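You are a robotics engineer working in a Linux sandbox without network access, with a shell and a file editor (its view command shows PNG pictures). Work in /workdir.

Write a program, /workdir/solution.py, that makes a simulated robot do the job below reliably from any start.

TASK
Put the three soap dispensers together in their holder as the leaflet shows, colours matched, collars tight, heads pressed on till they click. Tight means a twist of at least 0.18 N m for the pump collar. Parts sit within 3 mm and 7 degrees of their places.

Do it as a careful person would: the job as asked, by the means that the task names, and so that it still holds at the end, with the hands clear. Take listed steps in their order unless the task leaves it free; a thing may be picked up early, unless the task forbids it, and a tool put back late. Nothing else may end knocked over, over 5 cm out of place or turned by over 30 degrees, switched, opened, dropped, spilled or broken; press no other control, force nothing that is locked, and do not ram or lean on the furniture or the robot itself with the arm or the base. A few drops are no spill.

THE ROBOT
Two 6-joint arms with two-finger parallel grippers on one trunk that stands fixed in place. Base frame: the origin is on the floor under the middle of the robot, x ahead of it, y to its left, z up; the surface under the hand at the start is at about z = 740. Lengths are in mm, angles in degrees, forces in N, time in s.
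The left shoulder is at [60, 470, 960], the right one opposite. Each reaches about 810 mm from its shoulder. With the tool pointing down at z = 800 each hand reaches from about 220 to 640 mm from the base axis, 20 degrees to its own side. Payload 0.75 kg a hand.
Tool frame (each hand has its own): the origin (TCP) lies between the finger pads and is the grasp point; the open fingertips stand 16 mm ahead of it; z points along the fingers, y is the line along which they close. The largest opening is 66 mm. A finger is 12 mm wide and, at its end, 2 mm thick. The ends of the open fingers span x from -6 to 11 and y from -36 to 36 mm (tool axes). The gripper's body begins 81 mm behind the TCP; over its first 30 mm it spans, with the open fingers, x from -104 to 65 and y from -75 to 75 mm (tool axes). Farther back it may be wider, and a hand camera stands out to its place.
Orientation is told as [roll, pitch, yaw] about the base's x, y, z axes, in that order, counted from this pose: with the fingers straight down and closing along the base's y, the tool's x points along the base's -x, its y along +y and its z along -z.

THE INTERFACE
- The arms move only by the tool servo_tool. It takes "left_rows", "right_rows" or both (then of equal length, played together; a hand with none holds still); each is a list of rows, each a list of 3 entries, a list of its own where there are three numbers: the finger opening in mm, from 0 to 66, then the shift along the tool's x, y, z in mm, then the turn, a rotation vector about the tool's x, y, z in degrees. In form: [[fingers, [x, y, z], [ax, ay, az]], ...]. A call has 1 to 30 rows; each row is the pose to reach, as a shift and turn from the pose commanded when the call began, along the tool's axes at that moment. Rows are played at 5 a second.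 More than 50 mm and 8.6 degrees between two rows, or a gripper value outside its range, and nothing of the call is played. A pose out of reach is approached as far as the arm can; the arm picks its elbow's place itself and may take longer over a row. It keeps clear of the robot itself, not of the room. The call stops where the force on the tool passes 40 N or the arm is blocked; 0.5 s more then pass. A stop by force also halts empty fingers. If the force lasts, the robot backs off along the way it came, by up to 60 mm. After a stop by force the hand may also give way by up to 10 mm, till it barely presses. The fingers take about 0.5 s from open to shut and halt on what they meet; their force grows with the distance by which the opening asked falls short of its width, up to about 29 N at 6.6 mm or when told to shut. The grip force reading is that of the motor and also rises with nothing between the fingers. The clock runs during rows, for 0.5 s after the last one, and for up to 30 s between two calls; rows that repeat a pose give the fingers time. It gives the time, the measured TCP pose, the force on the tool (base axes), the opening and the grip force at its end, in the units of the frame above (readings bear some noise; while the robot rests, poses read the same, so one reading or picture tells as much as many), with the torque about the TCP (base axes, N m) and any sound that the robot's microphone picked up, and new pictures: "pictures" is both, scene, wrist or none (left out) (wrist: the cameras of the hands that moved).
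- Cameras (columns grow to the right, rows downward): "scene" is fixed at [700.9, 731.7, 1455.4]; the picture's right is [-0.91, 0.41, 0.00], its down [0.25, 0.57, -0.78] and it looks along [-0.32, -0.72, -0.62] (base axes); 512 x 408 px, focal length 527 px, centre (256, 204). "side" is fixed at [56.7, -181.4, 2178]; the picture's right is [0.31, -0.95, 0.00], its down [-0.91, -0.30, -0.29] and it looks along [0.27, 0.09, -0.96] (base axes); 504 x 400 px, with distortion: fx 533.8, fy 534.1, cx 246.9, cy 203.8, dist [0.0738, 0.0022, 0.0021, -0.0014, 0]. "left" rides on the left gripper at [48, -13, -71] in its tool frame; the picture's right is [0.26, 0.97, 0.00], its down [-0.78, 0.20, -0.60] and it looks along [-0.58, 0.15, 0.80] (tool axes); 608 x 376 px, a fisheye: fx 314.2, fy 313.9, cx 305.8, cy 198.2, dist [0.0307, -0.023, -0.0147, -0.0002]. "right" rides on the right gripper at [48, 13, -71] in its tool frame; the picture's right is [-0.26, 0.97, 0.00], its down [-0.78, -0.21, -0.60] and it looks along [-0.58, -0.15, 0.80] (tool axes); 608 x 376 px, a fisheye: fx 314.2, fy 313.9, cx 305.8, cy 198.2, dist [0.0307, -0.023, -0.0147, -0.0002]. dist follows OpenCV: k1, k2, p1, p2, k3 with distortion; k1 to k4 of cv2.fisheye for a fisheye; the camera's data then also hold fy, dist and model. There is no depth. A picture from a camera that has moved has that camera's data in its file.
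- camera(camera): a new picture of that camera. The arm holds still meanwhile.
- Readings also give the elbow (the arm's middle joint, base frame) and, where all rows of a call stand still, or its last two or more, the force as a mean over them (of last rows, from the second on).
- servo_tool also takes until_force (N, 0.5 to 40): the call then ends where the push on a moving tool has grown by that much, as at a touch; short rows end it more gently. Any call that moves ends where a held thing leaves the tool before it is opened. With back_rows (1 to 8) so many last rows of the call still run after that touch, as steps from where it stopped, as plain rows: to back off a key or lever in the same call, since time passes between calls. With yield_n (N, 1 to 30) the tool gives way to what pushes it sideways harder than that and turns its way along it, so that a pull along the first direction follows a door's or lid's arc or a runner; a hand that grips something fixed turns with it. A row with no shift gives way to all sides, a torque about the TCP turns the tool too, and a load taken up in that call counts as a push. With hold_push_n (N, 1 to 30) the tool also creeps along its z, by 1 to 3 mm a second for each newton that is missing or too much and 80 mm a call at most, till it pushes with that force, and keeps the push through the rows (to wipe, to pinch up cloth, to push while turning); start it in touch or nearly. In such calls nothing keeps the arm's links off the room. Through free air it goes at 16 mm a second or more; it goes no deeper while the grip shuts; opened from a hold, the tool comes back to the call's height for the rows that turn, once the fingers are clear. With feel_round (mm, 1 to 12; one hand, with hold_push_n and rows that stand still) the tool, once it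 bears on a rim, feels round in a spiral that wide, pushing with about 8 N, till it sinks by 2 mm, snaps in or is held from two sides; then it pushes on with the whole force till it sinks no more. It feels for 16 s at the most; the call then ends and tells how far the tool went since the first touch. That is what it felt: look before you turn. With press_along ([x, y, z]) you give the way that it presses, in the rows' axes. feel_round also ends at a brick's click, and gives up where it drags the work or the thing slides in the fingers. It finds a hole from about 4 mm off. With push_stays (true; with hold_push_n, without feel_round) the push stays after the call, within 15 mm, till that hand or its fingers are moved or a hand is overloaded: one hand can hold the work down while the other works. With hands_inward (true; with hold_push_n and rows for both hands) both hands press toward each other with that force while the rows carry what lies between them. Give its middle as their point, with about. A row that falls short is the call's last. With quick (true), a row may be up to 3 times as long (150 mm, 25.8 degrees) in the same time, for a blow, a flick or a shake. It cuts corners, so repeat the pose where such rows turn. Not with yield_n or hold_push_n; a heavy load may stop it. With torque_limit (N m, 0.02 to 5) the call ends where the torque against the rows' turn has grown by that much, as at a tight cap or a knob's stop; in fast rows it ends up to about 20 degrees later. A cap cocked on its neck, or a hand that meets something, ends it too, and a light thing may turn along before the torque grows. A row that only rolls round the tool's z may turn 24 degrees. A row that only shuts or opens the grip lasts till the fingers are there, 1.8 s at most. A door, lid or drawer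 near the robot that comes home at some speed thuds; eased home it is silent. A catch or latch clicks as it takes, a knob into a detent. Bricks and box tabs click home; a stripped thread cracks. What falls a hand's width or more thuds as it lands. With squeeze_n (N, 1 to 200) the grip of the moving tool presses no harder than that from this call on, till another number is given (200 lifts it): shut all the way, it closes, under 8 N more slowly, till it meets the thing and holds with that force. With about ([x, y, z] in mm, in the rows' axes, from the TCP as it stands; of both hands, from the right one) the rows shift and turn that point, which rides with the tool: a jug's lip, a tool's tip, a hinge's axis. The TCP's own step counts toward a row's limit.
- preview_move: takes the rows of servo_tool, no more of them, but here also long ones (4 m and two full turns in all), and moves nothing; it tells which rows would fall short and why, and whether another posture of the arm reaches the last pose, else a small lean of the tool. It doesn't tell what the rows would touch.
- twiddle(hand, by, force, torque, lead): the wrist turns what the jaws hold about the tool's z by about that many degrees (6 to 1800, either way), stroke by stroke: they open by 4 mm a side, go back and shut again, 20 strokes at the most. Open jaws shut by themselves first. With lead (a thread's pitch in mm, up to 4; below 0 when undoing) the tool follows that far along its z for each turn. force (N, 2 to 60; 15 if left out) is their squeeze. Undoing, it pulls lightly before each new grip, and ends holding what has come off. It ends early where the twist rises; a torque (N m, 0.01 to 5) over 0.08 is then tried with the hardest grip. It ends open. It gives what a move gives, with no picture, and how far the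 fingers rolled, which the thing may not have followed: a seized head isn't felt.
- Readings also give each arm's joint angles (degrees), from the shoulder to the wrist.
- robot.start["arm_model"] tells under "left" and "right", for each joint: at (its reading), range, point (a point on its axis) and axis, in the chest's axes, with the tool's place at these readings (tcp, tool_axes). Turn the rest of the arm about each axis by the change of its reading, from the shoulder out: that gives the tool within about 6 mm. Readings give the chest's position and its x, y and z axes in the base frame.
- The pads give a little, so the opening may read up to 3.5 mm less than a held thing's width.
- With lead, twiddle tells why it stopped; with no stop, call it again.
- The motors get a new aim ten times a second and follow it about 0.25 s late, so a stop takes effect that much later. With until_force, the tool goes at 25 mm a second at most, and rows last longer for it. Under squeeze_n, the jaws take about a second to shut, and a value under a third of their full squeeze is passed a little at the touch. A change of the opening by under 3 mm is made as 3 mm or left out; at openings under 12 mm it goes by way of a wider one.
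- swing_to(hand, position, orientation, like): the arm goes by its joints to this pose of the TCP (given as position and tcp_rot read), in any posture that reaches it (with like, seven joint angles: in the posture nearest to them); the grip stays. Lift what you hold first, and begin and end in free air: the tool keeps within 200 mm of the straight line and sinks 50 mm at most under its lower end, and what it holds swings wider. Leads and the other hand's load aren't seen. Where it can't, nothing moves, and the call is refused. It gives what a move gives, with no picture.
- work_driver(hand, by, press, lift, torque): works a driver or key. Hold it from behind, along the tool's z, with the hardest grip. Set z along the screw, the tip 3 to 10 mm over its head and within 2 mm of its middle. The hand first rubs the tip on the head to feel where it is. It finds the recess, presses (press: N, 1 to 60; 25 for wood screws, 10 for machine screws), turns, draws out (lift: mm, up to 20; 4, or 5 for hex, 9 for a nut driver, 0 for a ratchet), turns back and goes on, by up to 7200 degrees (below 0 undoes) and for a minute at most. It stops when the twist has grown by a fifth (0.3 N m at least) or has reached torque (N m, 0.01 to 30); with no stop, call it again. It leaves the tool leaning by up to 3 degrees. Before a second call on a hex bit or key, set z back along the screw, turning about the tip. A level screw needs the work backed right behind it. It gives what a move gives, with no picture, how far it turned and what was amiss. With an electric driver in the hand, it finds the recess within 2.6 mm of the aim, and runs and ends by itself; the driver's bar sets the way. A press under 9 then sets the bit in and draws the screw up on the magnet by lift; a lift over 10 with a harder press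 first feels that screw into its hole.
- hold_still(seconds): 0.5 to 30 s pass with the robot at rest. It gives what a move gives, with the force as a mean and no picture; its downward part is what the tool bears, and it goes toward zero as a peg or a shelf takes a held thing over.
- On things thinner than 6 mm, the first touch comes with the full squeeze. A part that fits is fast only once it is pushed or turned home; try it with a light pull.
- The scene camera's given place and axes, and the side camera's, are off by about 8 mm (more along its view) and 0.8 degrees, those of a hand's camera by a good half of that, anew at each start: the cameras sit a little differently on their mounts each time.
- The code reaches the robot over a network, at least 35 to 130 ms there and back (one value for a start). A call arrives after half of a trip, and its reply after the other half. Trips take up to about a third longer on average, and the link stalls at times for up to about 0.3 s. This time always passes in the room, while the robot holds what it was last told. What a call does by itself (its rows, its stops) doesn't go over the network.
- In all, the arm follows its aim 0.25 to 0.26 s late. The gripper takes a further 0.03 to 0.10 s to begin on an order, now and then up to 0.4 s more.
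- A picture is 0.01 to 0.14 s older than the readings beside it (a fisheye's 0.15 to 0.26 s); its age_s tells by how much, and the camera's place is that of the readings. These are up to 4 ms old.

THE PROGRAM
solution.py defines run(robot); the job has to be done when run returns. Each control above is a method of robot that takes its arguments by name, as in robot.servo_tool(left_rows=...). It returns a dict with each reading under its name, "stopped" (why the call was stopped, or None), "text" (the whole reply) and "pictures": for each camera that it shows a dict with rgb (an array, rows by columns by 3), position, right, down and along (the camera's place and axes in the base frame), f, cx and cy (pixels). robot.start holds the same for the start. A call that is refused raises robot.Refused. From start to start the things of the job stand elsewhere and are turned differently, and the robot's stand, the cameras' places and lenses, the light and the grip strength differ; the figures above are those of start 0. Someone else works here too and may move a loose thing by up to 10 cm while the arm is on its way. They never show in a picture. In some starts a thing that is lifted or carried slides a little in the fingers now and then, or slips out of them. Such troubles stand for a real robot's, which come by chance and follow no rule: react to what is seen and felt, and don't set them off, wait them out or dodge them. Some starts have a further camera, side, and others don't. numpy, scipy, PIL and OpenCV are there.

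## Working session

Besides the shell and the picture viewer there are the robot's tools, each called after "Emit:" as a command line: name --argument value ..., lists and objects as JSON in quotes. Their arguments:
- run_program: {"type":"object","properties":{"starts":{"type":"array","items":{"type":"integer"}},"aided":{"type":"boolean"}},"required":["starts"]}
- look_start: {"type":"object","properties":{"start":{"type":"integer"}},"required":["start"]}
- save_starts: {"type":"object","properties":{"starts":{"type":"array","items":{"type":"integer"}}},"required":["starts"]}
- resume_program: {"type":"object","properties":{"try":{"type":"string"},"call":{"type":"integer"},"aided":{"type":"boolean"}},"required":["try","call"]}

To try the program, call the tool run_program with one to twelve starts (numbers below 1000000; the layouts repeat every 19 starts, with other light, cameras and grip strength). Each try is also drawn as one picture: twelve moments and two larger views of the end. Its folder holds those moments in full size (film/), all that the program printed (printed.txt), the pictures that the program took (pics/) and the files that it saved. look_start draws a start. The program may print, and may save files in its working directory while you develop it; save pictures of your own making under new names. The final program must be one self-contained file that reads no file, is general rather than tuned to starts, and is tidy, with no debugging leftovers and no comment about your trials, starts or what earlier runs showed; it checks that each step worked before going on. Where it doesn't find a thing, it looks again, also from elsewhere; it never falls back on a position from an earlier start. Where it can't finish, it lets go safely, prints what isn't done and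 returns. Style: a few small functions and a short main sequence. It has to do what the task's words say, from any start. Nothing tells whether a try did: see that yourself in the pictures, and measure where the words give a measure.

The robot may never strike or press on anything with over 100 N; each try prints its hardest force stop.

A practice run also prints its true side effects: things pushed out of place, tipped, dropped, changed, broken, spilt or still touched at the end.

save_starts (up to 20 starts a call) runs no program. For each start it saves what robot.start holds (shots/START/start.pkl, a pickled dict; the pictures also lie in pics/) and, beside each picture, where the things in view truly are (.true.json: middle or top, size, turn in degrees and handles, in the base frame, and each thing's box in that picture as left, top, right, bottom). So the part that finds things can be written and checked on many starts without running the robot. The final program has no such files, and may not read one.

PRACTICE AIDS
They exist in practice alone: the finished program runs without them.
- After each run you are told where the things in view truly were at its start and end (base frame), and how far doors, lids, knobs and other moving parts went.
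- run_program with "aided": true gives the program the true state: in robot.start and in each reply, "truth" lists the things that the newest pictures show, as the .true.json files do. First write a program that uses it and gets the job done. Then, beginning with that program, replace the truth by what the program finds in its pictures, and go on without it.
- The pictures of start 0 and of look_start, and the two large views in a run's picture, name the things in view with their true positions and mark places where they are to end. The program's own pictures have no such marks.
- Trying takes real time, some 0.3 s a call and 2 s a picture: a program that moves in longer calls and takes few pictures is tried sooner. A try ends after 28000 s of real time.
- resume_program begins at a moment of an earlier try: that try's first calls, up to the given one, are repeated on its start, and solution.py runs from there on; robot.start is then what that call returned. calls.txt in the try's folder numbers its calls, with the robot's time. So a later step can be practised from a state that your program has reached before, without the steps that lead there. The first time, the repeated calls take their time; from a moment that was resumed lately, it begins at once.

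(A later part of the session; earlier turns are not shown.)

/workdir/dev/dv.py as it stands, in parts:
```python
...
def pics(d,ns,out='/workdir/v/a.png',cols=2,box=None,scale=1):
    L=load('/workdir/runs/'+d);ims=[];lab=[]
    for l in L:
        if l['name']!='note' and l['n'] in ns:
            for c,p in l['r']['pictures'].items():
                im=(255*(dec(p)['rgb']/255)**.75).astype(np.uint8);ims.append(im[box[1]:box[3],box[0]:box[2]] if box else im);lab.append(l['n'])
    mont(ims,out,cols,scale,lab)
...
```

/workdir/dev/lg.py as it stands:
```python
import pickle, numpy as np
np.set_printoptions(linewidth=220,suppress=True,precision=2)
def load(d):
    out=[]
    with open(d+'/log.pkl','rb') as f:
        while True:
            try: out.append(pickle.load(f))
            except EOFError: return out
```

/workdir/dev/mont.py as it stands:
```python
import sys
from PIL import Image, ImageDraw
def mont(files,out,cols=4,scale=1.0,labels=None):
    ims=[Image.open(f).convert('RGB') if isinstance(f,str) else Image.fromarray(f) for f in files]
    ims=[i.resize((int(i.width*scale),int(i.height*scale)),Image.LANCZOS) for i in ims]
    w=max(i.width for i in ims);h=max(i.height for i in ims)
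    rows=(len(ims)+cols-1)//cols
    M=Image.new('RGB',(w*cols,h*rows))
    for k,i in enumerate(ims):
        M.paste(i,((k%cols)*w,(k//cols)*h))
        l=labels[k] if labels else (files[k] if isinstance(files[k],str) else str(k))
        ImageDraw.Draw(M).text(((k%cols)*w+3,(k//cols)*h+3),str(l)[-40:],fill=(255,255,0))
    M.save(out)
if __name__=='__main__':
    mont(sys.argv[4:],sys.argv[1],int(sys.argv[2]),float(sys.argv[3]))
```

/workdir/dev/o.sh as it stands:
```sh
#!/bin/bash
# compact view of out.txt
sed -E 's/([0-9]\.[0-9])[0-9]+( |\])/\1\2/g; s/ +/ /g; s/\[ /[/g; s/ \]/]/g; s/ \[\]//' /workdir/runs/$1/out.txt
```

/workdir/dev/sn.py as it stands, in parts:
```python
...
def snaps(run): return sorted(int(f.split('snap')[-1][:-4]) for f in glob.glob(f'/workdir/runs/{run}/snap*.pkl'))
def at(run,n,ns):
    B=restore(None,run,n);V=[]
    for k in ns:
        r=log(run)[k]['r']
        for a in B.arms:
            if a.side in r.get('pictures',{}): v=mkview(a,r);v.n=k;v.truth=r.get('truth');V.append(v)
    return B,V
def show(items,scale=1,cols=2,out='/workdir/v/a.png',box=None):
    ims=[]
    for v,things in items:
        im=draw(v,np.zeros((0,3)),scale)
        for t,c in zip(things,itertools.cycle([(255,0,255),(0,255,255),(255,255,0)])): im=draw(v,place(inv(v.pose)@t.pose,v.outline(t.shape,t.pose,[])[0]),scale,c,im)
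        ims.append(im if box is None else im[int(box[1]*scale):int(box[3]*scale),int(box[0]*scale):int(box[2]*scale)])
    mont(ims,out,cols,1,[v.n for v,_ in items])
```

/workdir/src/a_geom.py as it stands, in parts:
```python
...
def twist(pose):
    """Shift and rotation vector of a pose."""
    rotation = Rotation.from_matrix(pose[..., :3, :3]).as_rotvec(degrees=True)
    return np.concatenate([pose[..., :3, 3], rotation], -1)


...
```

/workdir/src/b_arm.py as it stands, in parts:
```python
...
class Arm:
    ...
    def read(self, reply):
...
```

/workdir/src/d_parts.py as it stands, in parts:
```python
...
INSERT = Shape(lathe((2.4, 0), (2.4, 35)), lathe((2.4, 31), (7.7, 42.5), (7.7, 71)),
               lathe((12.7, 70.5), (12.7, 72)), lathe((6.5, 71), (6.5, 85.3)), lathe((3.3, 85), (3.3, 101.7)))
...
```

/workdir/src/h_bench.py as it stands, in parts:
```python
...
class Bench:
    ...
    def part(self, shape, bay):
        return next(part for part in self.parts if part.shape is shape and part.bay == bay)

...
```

```bash
cd /workdir && for s in 1 8; do echo "== $s"; dev/o.sh 021_start$s | grep -v ' g ' | grep -m1 -B14 -A8 TROUBLE; done
```

```text
== 1
[527 817] turn 51.7 0.1 30 [-0.2 1.1 -3.5] [-1.8 -2.8 2.3] 32.2 
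[532 823] TRUE pump collar [-80.7 13.9 97.] [828.0, 845.0] 94.0 0
[532 823] recheck collar (orange) [0.6 0.5 0.5 -0. -0. -0.1] 0.88
[532 823] INSTALL collar (green)
[534 829] recheck collar (green) [-0.3 1. 0.1 -0. -0. 0.9] 0.99
[541 837] glided 0 0.2 0.5 1.61
[542 838] grasp right 0.0 [0.3 -0.2 0.1 0.1 -0.3 -0.1] 32.6
[547 847] grip [0.4 0.5 -0.9 -0.6 0.1 0.7] 0.57
[547 847] recheck bottle (green) [0.7 1.4 0.6 0. -0. -1.8] 0.67
[556 858] glided 0 -0.8 0.5 0
[556 858] rim [-0.1 0.7 14.7]
[562 864] down [-1. 0.2 12.1] [-0.1 -0.9 6.3]
[566 870] grip [0.1 -0.1 0.2 -0.6 -4. -0.3] 0.51
[566 870] recheck bottle (green) [1.4 -3.2 0. -0. -0. -0.9] 0.24
[566 870] TROUBLE the bottle (green) is not where it should be
[567 873] TROUBLE the right arm stopped: stopped in row 13 (right hand): the force on the tool passed its limit at 43 N (the readings are from after the stop); the commanded pose is now the measured one
[568 875] TROUBLE the right arm stopped: stopped in row 8 (right hand): the force on the tool passed its limit at 48 N (the readings are from after the stop); the commanded pose is now the measured one
[569 877] TROUBLE the right arm stopped: stopped in row 8 (right hand): the force on the tool passed its limit at 56 N (the readings are from after the stop); the commanded pose is now the measured one
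[570 879] TROUBLE the right arm stopped: stopped in row 8 (right hand): the force on the tool passed its limit at 60 N (the readings are from after the stop); the commanded pose is now the measured one
[571 881] TROUBLE the right arm stopped: stopped in row 8 (right hand): the force on the tool passed its limit at 50 N (the readings are from after the stop); the commanded pose is now the measured one
== 8
[471 730] rim [0.5 0.6 13.6]
[477 736] down [1.5 1.9 12.5] [-2. -1. 9.9]
[481 742] grip [-0.1 -0.1 0.1 0. 1.8 -0.3] 0.97
[481 742] recheck bottle (green) [0. -0. 0.1 0. -0. 0.2] 0.85
[489 751] glided 0 -0.3 0.5 0
[489 751] rim [0.5 -0. 15.2]
[495 757] down [2.1 2.3 13.7] [-0.5 -0.8 10.]
[499 763] grip [-0.2 -0. -0.2 0.2 5.2 0.4] 0.96
[499 763] recheck bottle (green) [-0. -0.1 0.1 0. -0. -0.1] 0.83
[510 775] glided 0 -0.3 1.4 1.03
[510 775] rim [0.4 -1.2 15.1]
[517 782] down [1.5 2.5 12.1] [-0.5 -2.3 9.4]
[521 788] grip [0.4 0.1 -0.5 0.1 -0.9 0.2] 0.77
[521 788] recheck bottle (green) [-3.5 -7.7 0. 0. 0. 0.2] 0.27
[521 788] TROUBLE the bottle (green) is not where it should be
[523 794] grip [-1. -0.3 -1.8 0. -2.9 -0.7] 0.29
[523 794] TROUBLE the collar (green) is not seen in the fingers
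[525 797] grip [-0.8 -0.3 -2.2 0.3 -2.3 -0.6] 0.27
[525 797] TROUBLE the collar (green) is not seen in the fingers
[527 800] grip [-1. 0.3 -1.7 0.3 -2.3 -0.4] 0.23
[527 800] TROUBLE the collar (green) is not seen in the fingers
[529 804] grip [-0.9 -0.1 -1.8 -0.1 -2.4 0.] 0.3
[529 804] TROUBLE the collar (green) is not seen in the fingers
```

```bash
cd /workdir && for s in 15; do echo "== $s"; dev/o.sh 021_start$s | grep -v ' g ' | grep -m1 -B45 -A8 TROUBLE; done; echo == 11;  dev/o.sh 021_start11 | grep -v ' g ' | grep -v stock | grep -B5 TROUBLE
```

```text
== 15
[41 102] holder [435.8 71.7 740. 0. 0. 173.5] ['r', 'r', 'r', 'r', 'r', 'l', 'l', 'l', 'l', 'l'] [0.5 0.2 -0.2 -1.6 -0.4 -1.4] [0.7 0. 0.1 -2.2 -1.1 1.1]
[41 102] slide [435.8 71.7 740. 0. 0. 173.5] [385. -140. 740. -0. -0. -100.] ['bottle (blue)', 'collar (orange)', 'pump head (orange)', 'pump head (green)'] 3
[41 102] ASIDE bottle (blue) [360. -320. 740. 0. 0. 30.]
[43 121] recheck bottle (blue) [-0. 0.3 -0.2 -0.1 0.1 0.8] 1.0
[51 131] glided 0 -1.1 1.1 0.22
[52 132] grasp right 0.1 [-1.2 -0.7 1.2 0.1 -0.4 -0.5] 48.9
[55 139] grip [-0.4 0.1 -0.5 -0.4 0.5 0.5] 0.98
[61 146] glided 0 0.6 0.4 0
[65 151] recheck bottle (blue) [-2.2 -0.9 -0.5 -0. 0. 0.2] 1.0
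[65 151] ASIDE collar (orange) [460. 160. 740. 0. 0. -60.]
[69 165] recheck collar (orange) [-5.4 -9.9 0. -0. 0. -0.3] 0.06
[69 165] TROUBLE the collar (orange) is not where it should be
[114 278] stock bottle (orange) 0.98
[114 278] stock bottle (green) 0.98
[114 278] stock bottle (blue) 0.94
[114 278] stock pump insert (orange) 0.99
[114 278] stock pump insert (green) 0.98
[114 278] stock pump insert (blue) 0.98
[114 278] stock collar (orange) 0.0
[114 278] stock collar (green) 1.0
== 11
[428 660] down [0.3 0.7 1.] [-2.4 -3.4 11.]
[432 665] TRUE pump insert [-0.7 15. 81.] [770.0, 872.0] -162.0 0
[432 665] recheck pump insert (green) [1.1 0.4 -0.1 -0. -0.1 -0.7] 1.0
[432 665] INSTALL pump insert (blue)
[434 668] recheck pump insert (blue) [0.7 -1.5 -0. -0. -0. 0.] 0.24
[434 668] TROUBLE the pump insert (blue) is not where it should be
[477 769] INSTALL pump insert (blue)
[479 775] recheck pump insert (blue) [1.4 -3.9 -0. -0. -0. -0.] 0.35
[479 775] TROUBLE the pump insert (blue) is not where it should be
[522 874] INSTALL pump insert (blue)
[524 881] recheck pump insert (blue) [-0.4 -0.3 -0. 0. -0. 1.3] 0.27
[524 881] TROUBLE the pump insert (blue) is not where it should be
[567 982] TROUBLE the pump insert (blue) is not found
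[607 1081] TROUBLE the pump insert (blue) is not found
[647 1180] TROUBLE the pump insert (blue) is not found
```

```bash
cd /workdir && cat dev/pl.py; python dev/pl.py 021 collar; python dev/pl.py 018 collar; python dev/pl.py 019 collar
```

```text
"""compact put_in history for one kind of part: python dev/pl.py RUN kind"""
import sys,glob,re
for f in sorted(glob.glob(f'/workdir/runs/{sys.argv[1]}*/out.txt')):
    on=False;out=''
    for l in open(f):
        l=re.sub(r'\s+',' ',re.sub(r'\[ +','[',l)).replace(' ]',']').replace('-0. ','0 ').replace('0. ','0 ').replace('-0.]','0]').replace('0.]','0]');w=l.split(' ');t=' '.join(w[3:])
        if w[2]=='INSTALL': on=sys.argv[2] in l;out+=f'\n{f.split("/")[3]} {w[0]}] {t}'*on
        elif on and w[2]=='grasp': out+=t
        elif on and w[2]=='grip': out+=f'\n  {w[0][1:]} G{t}'
        elif on and w[2]=='recheck' and sys.argv[2] not in l: out+='R'+t[t.index('['):]
        elif on and w[2] in('rim','down'): out+=t.split(']')[0]+']'
        elif on and w[2] in('TRUE','TROUBLE'): out+='\n     '+t
    print(out,end='')
print()

021_start1 [422] collar (orange) right 0.01 [-0.6 0.5 1.2 0.1 -0.5 -0.8] 32.6 
  438 G[0.4 0.5 -0.2 -0.2 0.5 0] 0.65 R[0.9 -0.3 0.2 0 0 0.2] 0.83 [-0.2 0.1 12.9][0.7 0.5 11.3]
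     pump collar [-80.7 13.9 106.] [837.0, 854.0] 99.0 0 right 0.0 [-0.2 0.3 2. 0.3 -0.3 -0.1] 33.0 right 0.0 [-1. -0.1 1.7 -0.4 0 -0.7] 33.0 right 0.0 [-0.8 -0.1 -0.2 -0.5 0.2 -0.8] 32.6 right 0.0 [-1.2 0.5 2.8 -0.4 -0.3 -0.2] 32.2 
     pump collar [-80.7 13.9 97.] [828.0, 845.0] 94.0 0 
021_start1 [532] collar (green) right 0.03 [0.3 -0.2 0.1 0.1 -0.3 -0.1] 32.6 
  547 G[0.4 0.5 -0.9 -0.6 0.1 0.7] 0.57 R[0.7 1.4 0.6 0 0 -1.8] 0.67 [-0.1 0.7 14.7][-1. 0.2 12.1]
  566 G[0.1 -0.1 0.2 -0.6 -4. -0.3] 0.51 R[1.4 -3.2 0 0 0 -0.9] 0.24 
     the bottle (green) is not where it should be 
     the right arm stopped: stopped in row 13 (right hand): the force on the tool passed its limit at 43 N (the readings are from after the stop); the commanded pose is now the measured one 
     the right arm stopped: stopped in row 8 (right hand): the force on the tool passed its limit at 48 N (the readings are from after the stop); the commanded pose is now the measured one 
     the right arm stopped: stopped in row 8 (right hand): the force on the tool passed its limit at 56 N (the readings are from after the stop); the commanded pose is now the measured one 
     the right arm stopped: stopped in row 8 (right hand): the force on the tool passed its limit at 60 N (the readings are from after the stop); the commanded pose is now the measured one 
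     the right arm stopped: stopped in row 8 (right hand): the force on the tool passed its limit at 50 N (the readings are from after the stop); the commanded pose is now the measured one 
021_start12 [394] collar (orange) right 9.98 [-0.5 1.3 0.5 -0.4 0.1 0.3] 32.0 
  411 G[-0.2 0 0 0.4 -0.1 0.6] 0.83 R[0.4 -0.6 -0.3 0 0 0.3] 0.88 [-0.7 0.2 15.4][-0.3 0.2 8.9]
     pump collar [-80.3 14.6 106.] [837.0, 854.0] 123.0 0 left 0.0 [-1.7 1.1 1.4 -0.1 -0.6 0.5] 32.0 left 0.0 [1.2 -0.2 -0.1 -0.3 0.6 -0.7] 32.0 left 0.0 [-1.2 0.4 2.8 -0.4 0.1 -0.6] 32.0 left 0.0 [0.2 0.1 1. -0.4 0.2 -0.5] 32.0 
     pump collar [-80.2 13.6 97.] [828.0, 845.0] 117.0 0 
021_start12 [509] collar (green) right 0.02 [0.6 -0.4 0.7 0.3 0.1 -0.2] 32.0 
  525 G[1.3 0.1 -0.5 -0.3 0.3 0.6] 0.57 R[1.8 0.9 -0.5 0 0 -0.2] 0.77 [0 -0.1 14.8][-0.6 0 9.6]
     pump collar [0.8 14. 106.] [837.0, 854.0] 117.0 0 right 0.0 [-0.9 0 1.5 0.2 -0.4 0] 32.0 right 0.0 [-0.4 0.1 0.5 -0.2 0.4 -0.5] 32.0 right 0.0 [-0.6 0.2 -0.5 -0.2 0 -0.3] 32.0 right 0.0 [-0.3 0 2.2 -0.3 0 -0.3] 32.0 
     pump collar [-0.2 14. 97.] [828.0, 845.0] 113.0 0 
021_start12 [616] collar (blue) right 0.02 [-0.4 -0.4 1. -0.3 -0.3 0.9] 32.8 
  632 G[-0.9 0 -0.3 0.4 0 0.1] 0.7 R[-0.8 0.8 -0.2 0.1 0 0.4] 0.86 [0.2 0.6 15.7][-0.1 0.4 9.5]
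     pump collar [79.8 14.4 106.] [837.0, 854.0] -89.0 0 right 0.0 [0.1 0.6 0 0.1 -0.7 0.1] 32.8 right 0.0 [0 0.5 1.1 -0.7 0.1 -0.8] 32.8 right 0.0 [-0.8 0.5 1.6 -0.4 -0.1 -0.4] 32.8 right 0.0 [-0.7 0.2 1.4 -0.5 -0.2 -0.4] 32.8 
     pump collar [79.8 14.4 97.] [828.0, 845.0] -94.0 0 
021_start14 [480] collar (orange) right 0.05 [-0.1 -0.1 -0.1 0.1 -0.1 0.2] 32.8 
  493 G[0 -0.8 0.1 -0.3 0.1 -0.7] 0.57 R[0.1 -0.7 0.3 -0.1 0 -0.6] 0.65 [-0.6 0 13.3][0.3 0.7 12.6]
  514 G[0.2 0 -0.4 0 -2. 0.1] 0.45 R[-0.4 -0.8 0.1 -0.1 0 -0.4] 0.71 [-0.5 0.4 15.6][-0.8 0.3 9.3]
     pump collar [-79.6 15.1 106.] [837.0, 854.0] -117.0 0 right 0.0 [-1. 0.4 3.2 -0.2 -0.3 -0.2] 32.8 right 0.0 [0 -1. 1.6 -0.2 0.2 -0.4] 32.8 right 0.0 [0 -0.1 0.2 -0.3 0.1 -0.5] 32.5 right 0.0 [0.1 -0.7 0.4 0 0.1 0] 32.2 
     pump collar [-79.8 14.1 97.] [828.0, 845.0] -121.0 0 
021_start14 [612] collar (green) right 0.04 [1.2 0.3 0 -0.4 -0.2 0.2] 32.8 
  626 G[0.5 -0.7 -0.3 -0.3 1. -0.5] 0.56 R[-1. 1.1 -0.3 0 0 0.3] 0.73 [-0.4 -0.3 14.2][-0.9 -0.3 9.6]
     pump collar [0.5 14.1 106.] [837.0, 854.0] 149.0 0 right 0.0 [-0.2 0.1 -0.4 0.1 -0.2 0.1] 32.5 right 0.0 [-0.1 -0.2 0.8 -0.4 0.3 -0.6] 32.5 right 0.0 [-0.1 -0.2 2.1 -0.2 0.1 -0.7] 32.2 right 0.0 [0 -0.1 0.9 -0.3 0.3 -0.6] 32.0 
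     pump collar [-0.7 13.3 97.] [828.0, 845.0] 145.0 0 
021_start14 [722] collar (blue) right 0.03 [0 0 0 -0.1 -0.4 0] 32.8 
  735 G[-0.1 -0.8 -0.3 -0.2 0.4 -0.4] 0.71 R[0.9 0 -0.9 0 0 -0.8] 0.86 [-0.3 0.4 15.7][-0.2 0.5 8.9]
     pump collar [79.7 14.4 106.] [837.0, 854.0] 41.0 0 right 0.0 [-0.8 0.7 2.3 -0.1 -0.3 0] 32.8 right 0.0 [-0.3 0.1 1.1 -0.4 0 -0.7] 32.8 right 0.0 [0.4 -0.5 1.5 -0.4 0.3 -0.6] 32.8 right 0.0 [-0.6 0.2 1.5 -0.5 -0.1 -0.4] 32.8 
     pump collar [80.5 13.2 97.] [828.0, 845.0] 36.0 0 
021_start15 [504] collar (orange) right 0.04 [-0.9 0 1.1 0 -0.4 0.1] 32.1 
  518 G[0.1 0.2 -0.6 0.4 0.7 0.3] 0.71 R[0 0.7 0.1 0 0 -1.] 0.79 [-0.2 0.6 15.5][0.3 0.9 10.5]
     pump collar [-80.5 14.2 106.] [837.0, 854.0] 122.0 0 right 0.0 [0.1 0.1 1.4 -0.2 0 0] 32.4 right 0.0 [-1. 0.1 0 -0.2 0 -0.5] 32.4 right 0.0 [-0.3 0.1 1.1 -0.1 -0.1 -0.3] 32.4 right 0.0 [0.1 0 0.1 -0.2 0 -0.2] 32.1 
     pump collar [-80.5 14.2 97.] [828.0, 845.0] 118.0 0 
021_start15 [607] collar (green) right 29.98 [-1. 0.6 0.5 -0.4 -0.4 0.3] 32.1 
  622 G[-1.1 0.1 -0.4 0.1 0.2 -0.4] 0.92 R[-1.6 0.3 0.2 0 0 -0.3] 0.93 [-0.4 -0.5 13.2][0.7 2.4 10.2]
     pump collar [0.5 14. 106.] [837.0, 854.0] 60.0 0 right 0.0 [-1. 0.3 1.9 -0.2 -0.3 0.2] 32.7 right 0.0 [-0.3 -0.1 0.6 -0.2 -0.1 -0.4] 32.7 right 0.0 [-0.1 0.3 -0.5 0 0 -0.1] 32.7 right 0.0 [-0.7 -1.1 2.6 -0.3 -0.1 -0.5] 32.7 
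     pump collar [-0.5 14. 97.] [828.0, 845.0] 56.0 0 
021_start15 [719] collar (blue) left 39.98 [-0.2 0 -0.2 0.2 0.7 -0.1] 32.1 
  736 G[-0.2 0 0.5 0.1 -0.6 0.1] 0.86 right 30.07 [-0.6 0 0.4 -0.1 0.1 0.1] 32.1 
  767 G[0 0 -1. 0 -0.3 -0.1] 0.86 R[0.6 0.7 0.1 0 0 0.2] 0.96 [-0.4 0.1 14.7][0.3 0.6 9.2]
     pump collar [79.6 13.8 106.] [837.0, 854.0] -28.0 0 right 0.0 [-0.3 -0.2 0 -0.1 0.1 -0.2] 32.7 right 0.0 [0.6 0 0.2 -0.1 -0.1 -0.3] 32.7 right 0.0 [-0.4 -0.2 0.1 0 -0.1 -0.3] 32.4 right 0.0 [-0.1 0.1 0.1 0 0.1 0] 32.1 
     pump collar [79.5 14.8 97.] [828.0, 845.0] -31.0 0 
021_start4 [409] collar (orange) 
     the collar (orange) is not where it should be 
021_start4 [456] collar (orange) left 9.94 [0.6 -0.1 0.5 0.2 0.4 -0.4] 32.8 
  473 G[0.5 -0.2 -0.3 -0.2 0 -0.2] 0.83 R[3.5 -2.1 -0.4 0 0 -0.7] 0.9 [0.2 0 14.3][2. -2.6 13.1]
  494 G[-0.3 0.1 0.2 0 4. -0.3] 0.92 R[-0.5 0.1 -0.3 0 0 -1.] 0.91 [1.2 -2. 14.1][2.4 -3.1 13.4]
  514 G[-0.1 0 0 0 2.4 0] 0.91 R[0.2 -0.1 -0.1 0 0 0.6] 0.94 [0.4 0.6 15.7][2.1 -1.9 11.9]
     pump collar [-80.8 13.4 106.] [837.0, 854.0] -81.0 0 right 0.0 [0.2 -0.2 0.1 -0.3 0.2 0] 32.8 right 0.0 [-0.8 0.6 -0.2 0 -0.1 -0.2] 32.8 right 0.0 [-0.2 0 1.7 -0.1 -0.1 -0.4] 32.8 right 0.0 [-1.1 -0.7 4.4 -0.4 -0.2 -0.3] 32.8 
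     pump collar [-79.8 13.4 97.] [828.0, 845.0] -85.0 0 
021_start4 [614] collar (green) right 0.01 [-0.1 -0.4 0.6 0 -0.3 0.2] 32.5 
  631 G[1. 0 -0.4 0.6 -0.2 0.3] 0.51 R[0.1 0.3 0 0 0 0.5] 0.59 [-0.1 0.2 14.3][2.6 1.6 9.]
     pump collar [-0.8 14. 106.] [837.0, 854.0] -77.0 0 right 0.0 [0.8 0.1 -0.2 -0.2 -0.1 -0.2] 32.2 right 0.0 [-0.7 0.7 2.7 -0.4 0 -0.4] 31.9 right 0.0 [0.5 -0.6 -0.5 0 0 0.1] 31.9 right 0.0 [-0.4 0 0.6 -0.1 -0.2 -0.4] 31.9 
     pump collar [0.2 14. 97.] [828.0, 845.0] -83.0 0 
021_start4 [728] collar (blue) right 40.05 [-1. -0.1 0.5 -0.1 0.4 0.3] 32.8 
  747 G[0.4 0 -1.3 0.1 -2.3 -0.2] 1.0 [0 0.1 14.4][0.8 0.1 9.5]
     pump collar [79.2 13.6 106.] [837.0, 854.0] -69.0 0 right 0.0 [-0.4 1.4 0.9 -0.4 0 -0.1] 32.8 right 0.0 [-0.8 0.4 0.7 -0.3 -0.2 -0.5] 32.8 right 0.0 [-0.5 0.7 2.4 -0.3 -0.1 -0.5] 32.8 right 0.0 [-0.5 0.3 1.1 -0.3 0.1 -0.1] 32.8 
     pump collar [80.2 13.6 97.] [828.0, 845.0] -74.0 0 
021_start6 [372] collar (orange) right 0.04 [-1. 0.2 0.4 -0.1 -0.6 0.4] 32.0 
  388 G[-2.1 0 1.2 0.1 -0.3 0.5] 0.76 R[-0.3 0.8 -0.4 0 0 1.4] 0.84 [-1. -0.4 14.7][-0.6 0 9.5]
     pump collar [-79.2 14.8 106.] [837.0, 854.0] 75.0 0 right 0.0 [0.7 0.6 0.8 0 -0.2 0.2] 32.0 right 0.0 [-0.3 -0.2 1.4 -0.2 0.1 -0.4] 32.0 right 0.0 [-0.4 -0.5 1.1 0 0 -0.3] 32.1 right 0.0 [-1.3 0.9 3.2 -0.4 -0.3 -0.3] 32.1 
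     pump collar [-79.2 14.8 97.] [828.0, 845.0] 69.0 0 
021_start6 [478] collar (green) right 0.02 [0 0.1 2.3 0.4 -0.3 0.3] 32.1 
  495 G[-0.7 0.2 1.8 -0.3 0 -0.2] 0.82 R[-0.3 0.8 -0.2 0 0 0] 0.79 [0 0 14.8][-0.1 0.3 9.8]
     pump collar [-0.7 14.3 106.] [837.0, 854.0] 166.0 0 right 0.0 [-0.4 0.1 1.7 0.1 -0.2 -0.1] 32.0 right 0.0 [-0.6 -0.2 0.5 -0.4 0.1 -0.6] 32.0 right 0.0 [-0.7 0.1 0.6 -0.4 -0.2 -0.6] 32.0 right 0.0 [-0.5 -0.4 -0.4 -0.5 0 -0.3] 32.0 
     pump collar [0.6 14.9 97.] [828.0, 845.0] 160.0 0 
021_start6 [584] collar (blue) right 0.04 [-0.3 0.5 0.5 0.2 -0.3 -0.4] 32.6 
  600 G[-0.4 0.1 -0.2 -0.3 -0.2 -0.3] 0.76 R[0.9 0.2 0.1 0 0 -0.1] 0.82 [0 -0.2 15.1][0.1 0.3 9.7]
     pump collar [79.5 15.3 106.] [837.0, 854.0] -53.0 0 right 0.0 [0.4 0.2 1.4 0.2 -0.2 0] 32.8 right 0.0 [-0.4 -0.3 -0.4 -0.1 -0.1 -0.1] 32.8 right 0.0 [-0.2 0.3 1. -0.3 0.2 -1.] 32.8 right 0.0 [-0.3 -0.5 0.9 -0.3 -0.1 -0.7] 32.6 
     pump collar [80.1 14. 97.] [828.0, 845.0] -56.0 0 
021_start8 [332] collar (orange) right 0.03 [-0.5 0.6 -0.5 -0.3 -0.3 -0.2] 32.8 
  348 G[0.1 0.2 -0.6 0.4 0.7 -0.6] 0.69 R[0.3 0.1 0 0 0 -1.6] 0.74 [-0.2 0.1 15.5][0.4 0.9 10.2]
     pump collar [-81.3 15.6 106.] [837.0, 854.0] -169.0 0 right 0.0 [-0.5 -0.1 0.7 -0.2 -0.1 -0.5] 32.8 right 0.0 [0.2 0.1 1. -0.3 0.1 -0.6] 32.8 right 0.0 [-0.7 0.1 2.1 -0.3 -0.2 -0.3] 32.8 right 0.0 [-0.8 0.4 2.4 -0.5 0 -0.5] 32.8 
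     pump collar [-80.2 13.6 97.] [828.0, 845.0] -174.0 0 
021_start8 [443] collar (green) right 9.9 [-0.9 0.2 0.2 -0.5 -0.1 0.3] 32.8 
  459 G[-1.1 0.2 0.3 0.5 0.1 0.5] 0.91 R[0 0.8 -0.1 0 0 -0.4] 0.84 [0.5 0.6 13.6][1.5 1.9 12.5]
  481 G[-0.1 -0.1 0.1 0 1.8 -0.3] 0.97 R[0 0 0.1 0 0 0.2] 0.85 [0.5 0 15.2][2.1 2.3 13.7]
  499 G[-0.2 0 -0.2 0.2 5.2 0.4] 0.96 R[0 -0.1 0.1 0 0 -0.1] 0.83 [0.4 -1.2 15.1][1.5 2.5 12.1]
  521 G[0.4 0.1 -0.5 0.1 -0.9 0.2] 0.77 R[-3.5 -7.7 0 0 0 0.2] 0.27 
     the bottle (green) is not where it should be 
  523 G[-1. -0.3 -1.8 0 -2.9 -0.7] 0.29 
     the collar (green) is not seen in the fingers 
  525 G[-0.8 -0.3 -2.2 0.3 -2.3 -0.6] 0.27 
     the collar (green) is not seen in the fingers 
  527 G[-1. 0.3 -1.7 0.3 -2.3 -0.4] 0.23 
     the collar (green) is not seen in the fingers 
  529 G[-0.9 -0.1 -1.8 -0.1 -2.4 0] 0.3 
     the collar (green) is not seen in the fingers 
  531 G[-0.8 -0.1 -2.1 0 -2.3 -0.2] 0.25 
     the collar (green) is not seen in the fingers 
  533 G[-1.1 0.1 -2.1 0.4 -2.4 -0.5] 0.27 

018_start0 [405] collar (orange) right 20.03 [0.4 0.1 0.3 0.3 0.3 -0.3] 32.8 
  420 G[-0.5 0.3 -0.4 0.1 -0.4 -0.2] 1.0 R[1.4 0.7 0 0 0 0.6] 0.97 [0.2 -0.7 15.7][-0.5 -1.1 9.6]
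     pump collar [-81. 15.2 106.] [837.0, 854.0] -3.0 0 left 0.0 [-1.1 0.5 2.1 0.2 -0.3 0.3] 32.4 left 0.0 [-1.3 0.8 1.1 -0.7 0.1 -0.6] 32.4 left 0.0 [0.2 -0.1 0.3 -0.4 0.3 -0.5] 32.0 left 0.0 [-0.3 0.5 0.6 -0.4 0 -0.2] 32.0 
     pump collar [-80.2 13.4 97.] [828.0, 845.0] -8.0 0 
018_start0 [504] collar (green) right 0.03 [1.4 0 2.5 -0.1 0 0.1] 32.4 
  521 G[0.1 0.3 -0.5 0.3 -0.5 -0.6] 0.66 R[1.2 0.2 0 0 0 0.1] 0.71 [-0.7 -0.1 14.1][-0.1 0.6 9.8]
     pump collar [-0.5 13. 106.] [837.0, 854.0] 62.0 0 right 0.0 [-0.8 0.1 0.3 0.2 -0.1 0.1] 32.8 right 0.0 [-1.2 0.3 -0.1 -0.8 -0.4 -0.6] 32.8 right 0.0 [0.1 0.6 0.4 -0.2 0.3 -0.4] 32.4 right 0.0 [-1.1 0.3 1.4 -0.4 -0.2 -0.3] 32.4 
     pump collar [-0.1 14.3 97.] [828.0, 845.0] 57.0 0 
018_start0 [602] collar (blue) right 10.02 [-0.2 -0.1 -0.7 0.1 -0.1 0] 32.8 
  617 G[-0.4 0.4 -1. 0 -0.1 0.4] 0.9 R[0.4 0.3 -0.1 0 0 -1.1] 0.8 [0.3 0.3 16.][1.9 1.9 10.2]
     pump collar [79.6 13.9 106.] [837.0, 854.0] -30.0 0 right 0.0 [0 -0.2 0.6 -0.2 0.3 -0.5] 32.8 right 0.0 [0.7 0 1.4 -0.4 0.2 -0.2] 32.8 right 0.0 [0.1 0.3 0.4 -0.7 0.5 -0.9] 32.4 right 0.0 [0.3 0.3 -0.3 -0.3 0.2 -0.3] 32.4 
     pump collar [79.6 13.9 97.] [828.0, 845.0] -36.0 0 
018_start16 [483] collar (orange) right 10.03 [-1.1 -0.3 0.3 0.1 -0.3 -0.6] 31.9 
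  498 G[-1.3 0 -0.6 0.1 -0.4 -0.1] 0.88 R[0.2 1.6 -0.2 0 0 0.2] 0.89 [0.4 -0.6 14.7][0.5 0.8 9.8]
     pump collar [-79.5 14.1 106.] [837.0, 854.0] -90.0 0 left 0.0 [-0.7 -0.1 -0.3 0 -0.1 -0.1] 32.5 left 0.0 [0.6 -0.2 0.1 -0.2 0.3 -0.6] 31.9 left 0.0 [-0.3 0.5 0.2 -0.4 0 -0.5] 31.9 left 0.0 [0.6 0 0.1 -0.4 0 -0.6] 31.9 
     pump collar [-79.5 14.1 97.] [828.0, 845.0] -94.0 0 
018_start16 [585] collar (green) left 9.94 [-1. 0.4 0.3 0.2 -0.1 -0.2] 32.2 
  600 G[-1. 0.3 0.2 0 -1.2 0.1] 0.89 R[0.1 -0.1 -0.2 0 0 1.9] 0.76 [0.3 -0.4 16.2][-0.8 -0.2 9.]
     pump collar [0.8 14.1 106.] [837.0, 854.0] 0.0 0 right 0.0 [0.5 -0.3 -0.2 0 0.4 -0.3] 32.2 right 0.0 [-0.1 -0.1 0.8 -0.2 0 -0.4] 32.2 right 0.0 [-0.1 0.1 -0.3 0 0.1 -0.2] 31.9 right 0.0 [-0.7 -0.4 -0.3 0.1 0 -0.2] 31.9 
     pump collar [-0.3 15. 97.] [828.0, 845.0] -5.0 0 
018_start16 [688] collar (blue) right 0.02 [0.1 0.4 1. -0.4 -0.4 1.1] 31.9 
  703 G[-0.5 0 -1. 0 -0.1 -0.9] 0.68 R[-1.4 0.2 0.2 0.1 0 -0.8] 0.85 [0.1 0.3 14.9][0.4 0.5 9.8]
     pump collar [79.9 16. 106.] [837.0, 854.0] 119.0 0 right 0.0 [-0.1 0.5 -0.4 0 -0.3 0] 31.9 right 0.0 [0.1 -0.4 -0.1 -0.3 0.3 -0.6] 31.9 right 0.0 [-0.4 0.4 0.4 -0.5 -0.1 -0.6] 31.9 right 0.0 [0 0.2 0.6 -0.3 0.2 -0.4] 31.9 
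     pump collar [78.9 15.9 97.] [828.0, 845.0] 114.0 0 
018_start5 [381] collar (orange) right 0.02 [0.3 0.5 1.1 -0.4 0 0.5] 32.9 
  396 G[0.2 -0.2 -0.1 0.2 -0.1 -0.5] 0.7 R[1.2 0.1 -0.4 0 0 -1.9] 0.82 [-0.2 -0.5 15.5][0.2 0 9.8]
     pump collar [-81.1 14.4 106.] [837.0, 854.0] 151.0 0 right 0.0 [0 0.2 -0.2 0.4 -0.1 0.1] 32.6 right 0.0 [0 -0.2 0.1 -0.2 0.3 0] 32.6 right 0.0 [-1.2 0.6 2.4 -0.3 -0.3 -0.5] 32.6 right 0.0 [0.2 0.4 1.9 -0.4 0.1 -0.5] 32.6 
     pump collar [-81.1 14.4 97.] [828.0, 845.0] 146.0 0 
018_start5 [484] collar (green) right 9.98 [1.2 0.5 0.9 0.2 0.4 -0.1] 32.9 
  499 G[0.7 -0.2 0.2 -0.3 -0.2 -0.6] 0.91 R[1.3 -0.3 0.2 -0.1 0 0.6] 0.82 [-0.5 0.7 15.6][-0.7 0.2 9.6]
     pump collar [-1.3 14.3 106.] [837.0, 854.0] 59.0 0 right 0.0 [0 -0.5 -0.1 0 0 -0.6] 32.6 right 0.0 [-0.2 -0.6 -0.1 0 0.1 0.2] 32.6 right 0.0 [-0.7 0 1.2 -0.1 0 -0.4] 32.6 right 0.0 [-0.6 0.5 0.9 -0.5 -0.2 -0.6] 31.8 
     pump collar [-0.8 13.4 97.] [828.0, 845.0] 56.0 0 
018_start5 [584] collar (blue) right 0.02 [0.3 -0.1 0 -0.4 -0.2 0.8] 32.6 
  598 G[0.8 -0.2 -0.7 0.2 -0.1 -0.4] 0.67 R[-0.8 -1.1 -0.3 0 0.1 -0.8] 0.75 [-1. -0.3 15.6][0.2 0 9.6]
     pump collar [80.2 15.1 106.] [837.0, 854.0] 39.0 0 right 0.0 [-0.3 -0.2 0.9 -0.1 -0.1 -0.3] 32.2 right 0.0 [-0.1 -0.2 0.4 -0.3 0.3 -0.2] 32.2 right 0.0 [0.4 0.1 0 -0.5 0.1 -0.8] 32.2 right 0.0 [-0.9 0.5 0.5 -0.3 -0.2 0.1] 32.2 
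     pump collar [80.7 14.3 97.] [828.0, 845.0] 33.0 0 
```

```bash
cd /workdir && cat > /tmp/a.py <<'E'
exec(open('/workdir/dev/dv.py').read())
pics('021_start1',[545,547,564,566],cols=2)
pics('021_start8',[479,481,497,499,519,521],out='/workdir/v/b.png',cols=2)
E
python /tmp/a.py; dev/o.sh 021_start1 | awk -F'[][ ]' '$2>=547 && $2<=563'
```

```text
[547 847] grip [0.4 0.5 -0.9 -0.6 0.1 0.7] 0.57
[547 847] recheck bottle (green) [0.7 1.4 0.6 0. -0. -1.8] 0.67
[548 850] g 14.7 [0.8 -0.6 0.] 0.0 [1. -0.1 1.6]
[549 851] g 10.9 [0.8 -0.7 0.] 0 [0.6 0.6 1.5]
[550 852] g 6.8 [1.5 0.7 0.] 0 [-2.3 -2.4 0.9]
[551 853] g 5.5 [0.5 0.2 0.] 0 [0.7 0.9 2.2]
[552 854] g 3.9 [0.3 -0. 0.] 0 [-0.4 -1.5 1.7]
[553 855] g 3.3 [-0.1 -0.7 0.] 0.3 [0.3 0.7 2.2]
[554 856] g 2.4 [-0.3 -0.7 0.] 0.0 [0.9 1. 1.9]
[555 857] g 0.3 [-0.6 -1.3 0.] 0 [0.7 1.1 1.5]
[556 858] g -0.8 [0. -0.6 0.] 0 [1.6 1.1 1.4]
[556 858] glided 0 -0.8 0.5 0
[556 858] rim [-0.1 0.7 14.7]
[556 858] g 5.6 [0. -0.6 0.] 0.0 [1.6 1.1 1.4]
[557 859] g 3.0 [1.6 0.7 0.] 0 [1.2 0.6 1.2]
[558 860] g 3.0 [1.7 0.8 0.] 1.5 [-2.6 -2.3 1.6]
[559 861] g 2.9 [1.7 0.8 0.] 2.8 [-3.9 -5.1 3.5]
[560 862] g 2.9 [1.6 0.7 0.] 4.3 [-2.1 -1.9 5.1]
[561 863] g 2.9 [1.2 0.2 0.] 5.8 [-0.3 -1.1 6.8]
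[562 864] g 3.0 [0.9 -0.1 0.] 7.5 [-0.1 -0.9 6.3]
[562 864] down [-1. 0.2 12.1] [-0.1 -0.9 6.3]
```

View /workdir/v/a.png

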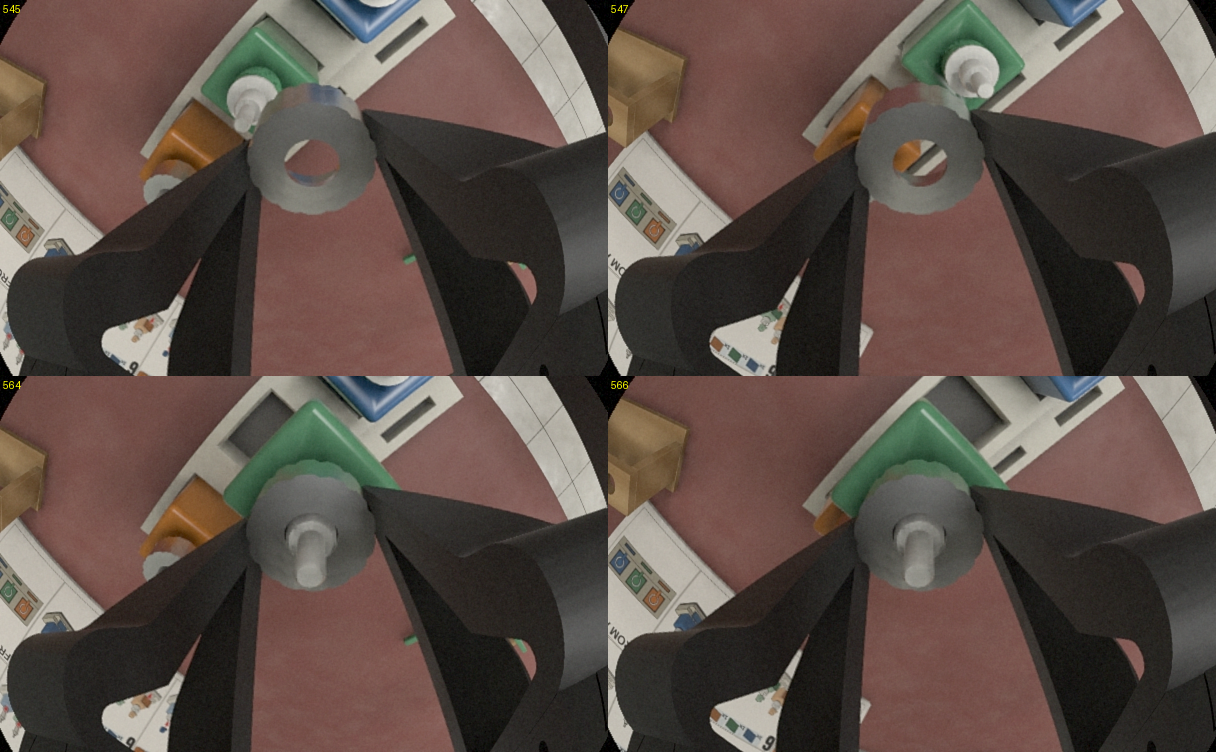

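View /workdir/v/b.png

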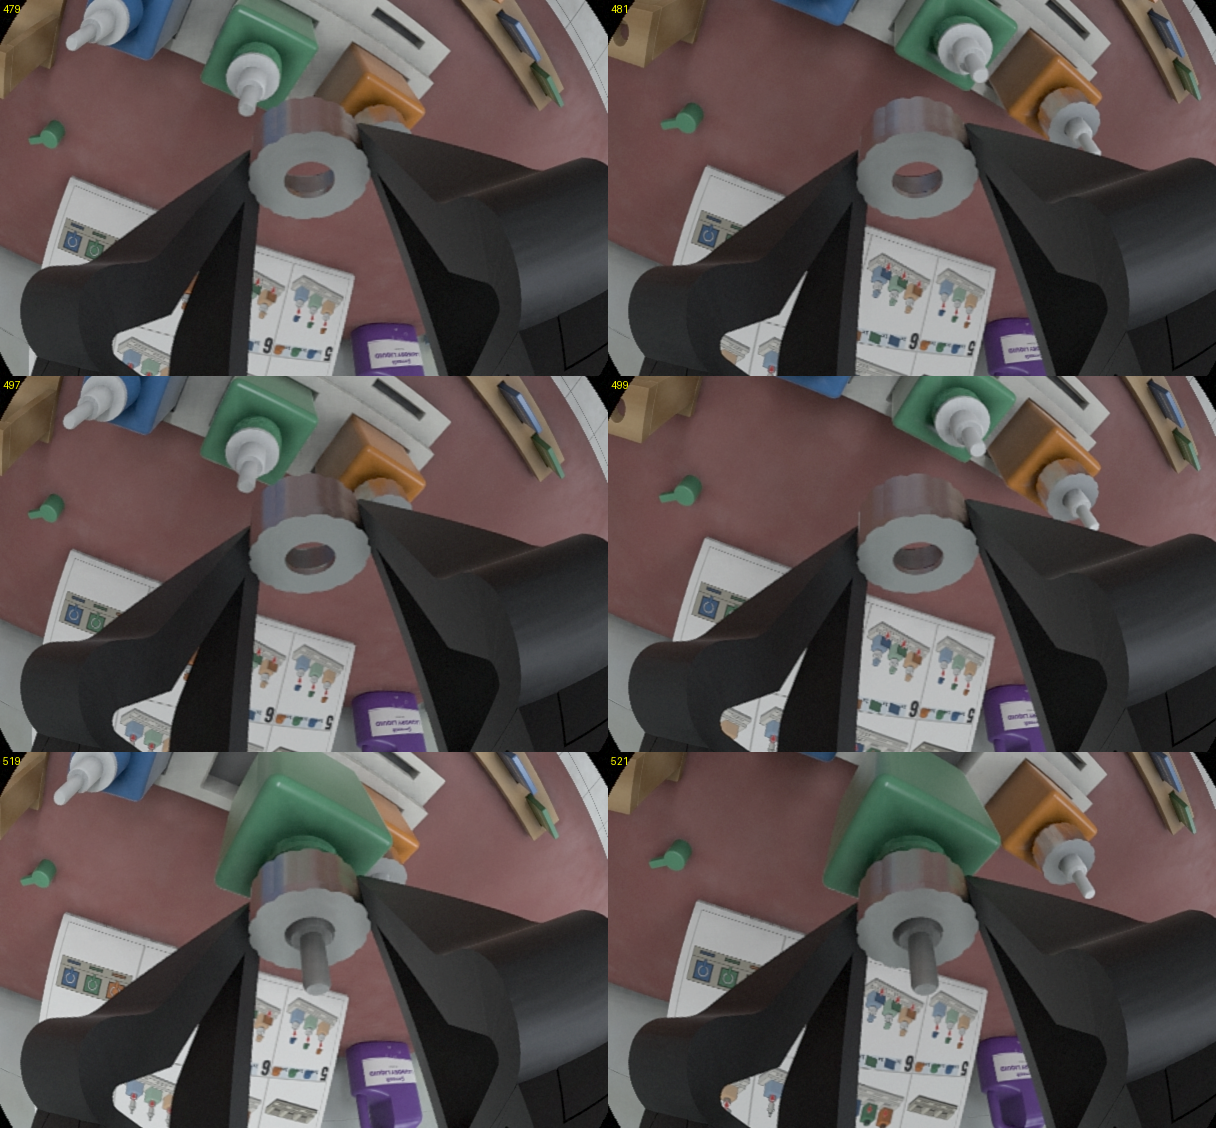

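```bash
cd /workdir && cat > /tmp/a.py <<'E'
exec(open('/workdir/dev/sn.py').read())
run='021_start11';print(snaps(run))
it=[]
for s,n in [(432,434),(477,479),(522,524)]:
    B,V=at(run,s,[n]);p=B.part(INSERT,'blue');it.append((V[0],[p,B.fixtures[0]]))
    print(twist(p.pose),[(t['name'],t['centre'],t['tilt'],t['yaw']) for t in V[0].truth if 'insert' in t['name'] or 'rack' in t['name']])
show(it)
E
python /tmp/a.py; dev/o.sh 021_start11 | grep -v ' g ' | grep -i 'insert' | head -30; dev/o.sh 021_start15 | grep -v ' g ' | tail -42
```

```text
[184, 236, 295, 337, 383, 432, 477, 522]
[ 482.17 -184.66  752.41   -0.05   -0.09   -0.87] [('pump insert', [365.0, -118.0, 821.0], 0, 109.0), ('pump insert', [478.0, -193.0, 803.0], 0, 107.0), ('pump insert', [364.0, -38.0, 821.0], 0, 135.0)]
[ 482.17 -184.66  752.41   -0.05   -0.09   -0.87] [('pump insert', [365.0, -118.0, 821.0], 0, 109.0), ('pump insert', [478.0, -193.0, 803.0], 0, 107.0), ('pump insert', [364.0, -38.0, 821.0], 0, 135.0)]
[ 482.17 -184.66  752.41   -0.05   -0.09   -0.87] [('pump insert', [365.0, -118.0, 821.0], 0, 109.0), ('pump insert', [478.0, -193.0, 803.0], 0, 107.0), ('pump insert', [364.0, -38.0, 821.0], 0, 135.0)]
[337 544] INSTALL pump insert (orange)
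[341 558] recheck pump insert (orange) [0.1 -0.4 -0.1 -0. -0.1 0.] 1.0
[383 607] TRUE pump insert [-80.7 15.4 81.] [770.0, 872.0] -136.0 0
[383 607] recheck pump insert (orange) [1.2 1.2 -0.2 -0. -0.1 -0.2] 1.0
[383 607] INSTALL pump insert (green)
[385 611] recheck pump insert (green) [1. -3.7 -0.2 -0. -0.1 -0.3] 1.0
[432 665] TRUE pump insert [-0.7 15. 81.] [770.0, 872.0] -162.0 0
[432 665] recheck pump insert (green) [1.1 0.4 -0.1 -0. -0.1 -0.7] 1.0
[432 665] INSTALL pump insert (blue)
[434 668] recheck pump insert (blue) [0.7 -1.5 -0. -0. -0. 0.] 0.24
[434 668] TROUBLE the pump insert (blue) is not where it should be
[477 769] stock pump insert (blue) 0.96
[477 769] INSTALL pump insert (blue)
[479 775] recheck pump insert (blue) [1.4 -3.9 -0. -0. -0. -0.] 0.35
[479 775] TROUBLE the pump insert (blue) is not where it should be
[522 874] stock pump insert (blue) 0.87
[522 874] INSTALL pump insert (blue)
[524 881] recheck pump insert (blue) [-0.4 -0.3 -0. 0. -0. 1.3] 0.27
[524 881] TROUBLE the pump insert (blue) is not where it should be
[567 982] stock pump insert (blue) 0.25
[567 982] TROUBLE the pump insert (blue) is not found
[607 1081] TROUBLE the pump insert (blue) is not found
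[647 1180] TROUBLE the pump insert (blue) is not found
[846 1398] turn 19.9 0.1 8 [-0.8 -0.2 -0.3] [-0.7 -2.5 5.7] 32.1 
[847 1399] turn 27.9 0.0 -2 [-0.8 -0.1 -0.2] [-2. -2.7 5.] 32.1 
[848 1400] turn 35.9 0.0 -3 [-0.6 0.1 -0.3] [1.4 -0.4 4.3] 32.1 
[849 1401] turn 43.9 0.0 13 [-0.1 0. -0.5] [0.1 -1.7 5.2] 32.1 
[850 1402] turn 45.9 0.0 18 [-0. -0.2 -0.5] [-1.4 -2. 6.7] 32.1 
[851 1403] turn 47.9 0.0 28 [-0. -0.2 -0.5] [-1.1 -3.4 6.9] 32.1 
[856 1409] TRUE pump collar [79.5 14.8 97.] [828.0, 845.0] -31.0 0
[856 1409] recheck collar (blue) [0.1 0.9 0. 0. 0. 1.2] 0.82
[856 1409] INSTALL pump head (orange)
[859 1417] recheck pump head (orange) [0.2 0.3 0.2 -0. -0. 0.2] 0.96
[867 1427] glided 0 -0.9 0.7 0.24
[868 1428] grasp right 0.0 [0.7 -0.6 0.9 0.5 -0.1 0.3] 22.7
[874 1442] grip [0.9 0.1 -0.5 0. -1.1 -1.3] 0.99
[874 1442] recheck collar (orange) [0.1 0.4 0.1 -0. -0. -1.9] 0.87
[883 1453] glided 0 -1.4 0.2 0
[883 1453] rim [0.2 -0.2 10.]
[887 1457] down [0.4 0.5 8.2] [3.4 4.9 10.1]
[888 1458] press 12 [-0.8 -0.8 -0.9] [-4.1 -5.1 6.6] 22.7
[889 1460] press 16 [-0.7 -0.6 -1.8] [-0.5 -0.2 9.8] 22.7
[890 1461] press 20 [-1.1 -0.3 -2.2] [-0.2 1. 13.9] 22.7
[891 1462] press 24 [-1. -0.6 -3.2] [-2.1 -2.7 16.2] 22.7
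[892 1464] press 28 [-0.8 -0.7 -5.4] [0.6 0.3 19.] 22.7
[893 1465] press 32 [-1.1 -1.2 -11.6] [3.2 6.5 18.3] snap 21.9
[897 1470] TRUE orange pump head [-79.2 3.2 132.] [862.0, 882.0] 8.0 1
[897 1470] recheck pump head (orange) [0.3 -0.5 -0.1 0. -0. 8.3] 0.96
[897 1470] INSTALL pump head (green)
[901 1486] recheck pump head (green) [-0. -0.2 -0.3 0. 0. -0.1] 1.0
[910 1496] glided 0 -0.8 0.2 1.01
[911 1498] grasp left 40.0 [-0. 0.5 0.9 0.2 0.1 0.2] 23.0
[916 1509] grip [-0.4 0.1 0.8 -0.6 -0.4 -0.5] 0.8
[916 1509] recheck collar (green) [0. -1. 0.4 -0. -0. 2.] 0.96
[925 1520] glided 0 0.0 0.2 0
[925 1520] rim [0.5 0.1 11.5]
[932 1526] down [1.1 -1.3 9.] [0.1 -0.3 5.2]
[933 1528] press 12 [-3. 2.5 -3.8] [0.7 4. 12.3] 23.0
[934 1529] press 16 [-4.5 2.7 -3.7] [6. -7. 17.1] 23.0
[935 1531] press 20 [-7. 3.1 -8.4] [3.5 -0.6 19.4] snap 23.0
[936 1531] TROUBLE the left arm refused a move: row 1 steps farther than a row can; nothing moved
[937 1531] TROUBLE the left arm refused a move: row 1 steps farther than a row can; nothing moved
[938 1531] TROUBLE the left arm refused a move: row 1 steps farther than a row can; nothing moved
[939 1531] TROUBLE the left arm refused a move: row 1 steps farther than a row can; nothing moved
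[940 1531] TROUBLE the left arm refused a move: row 1 steps farther than a row can; nothing moved
```

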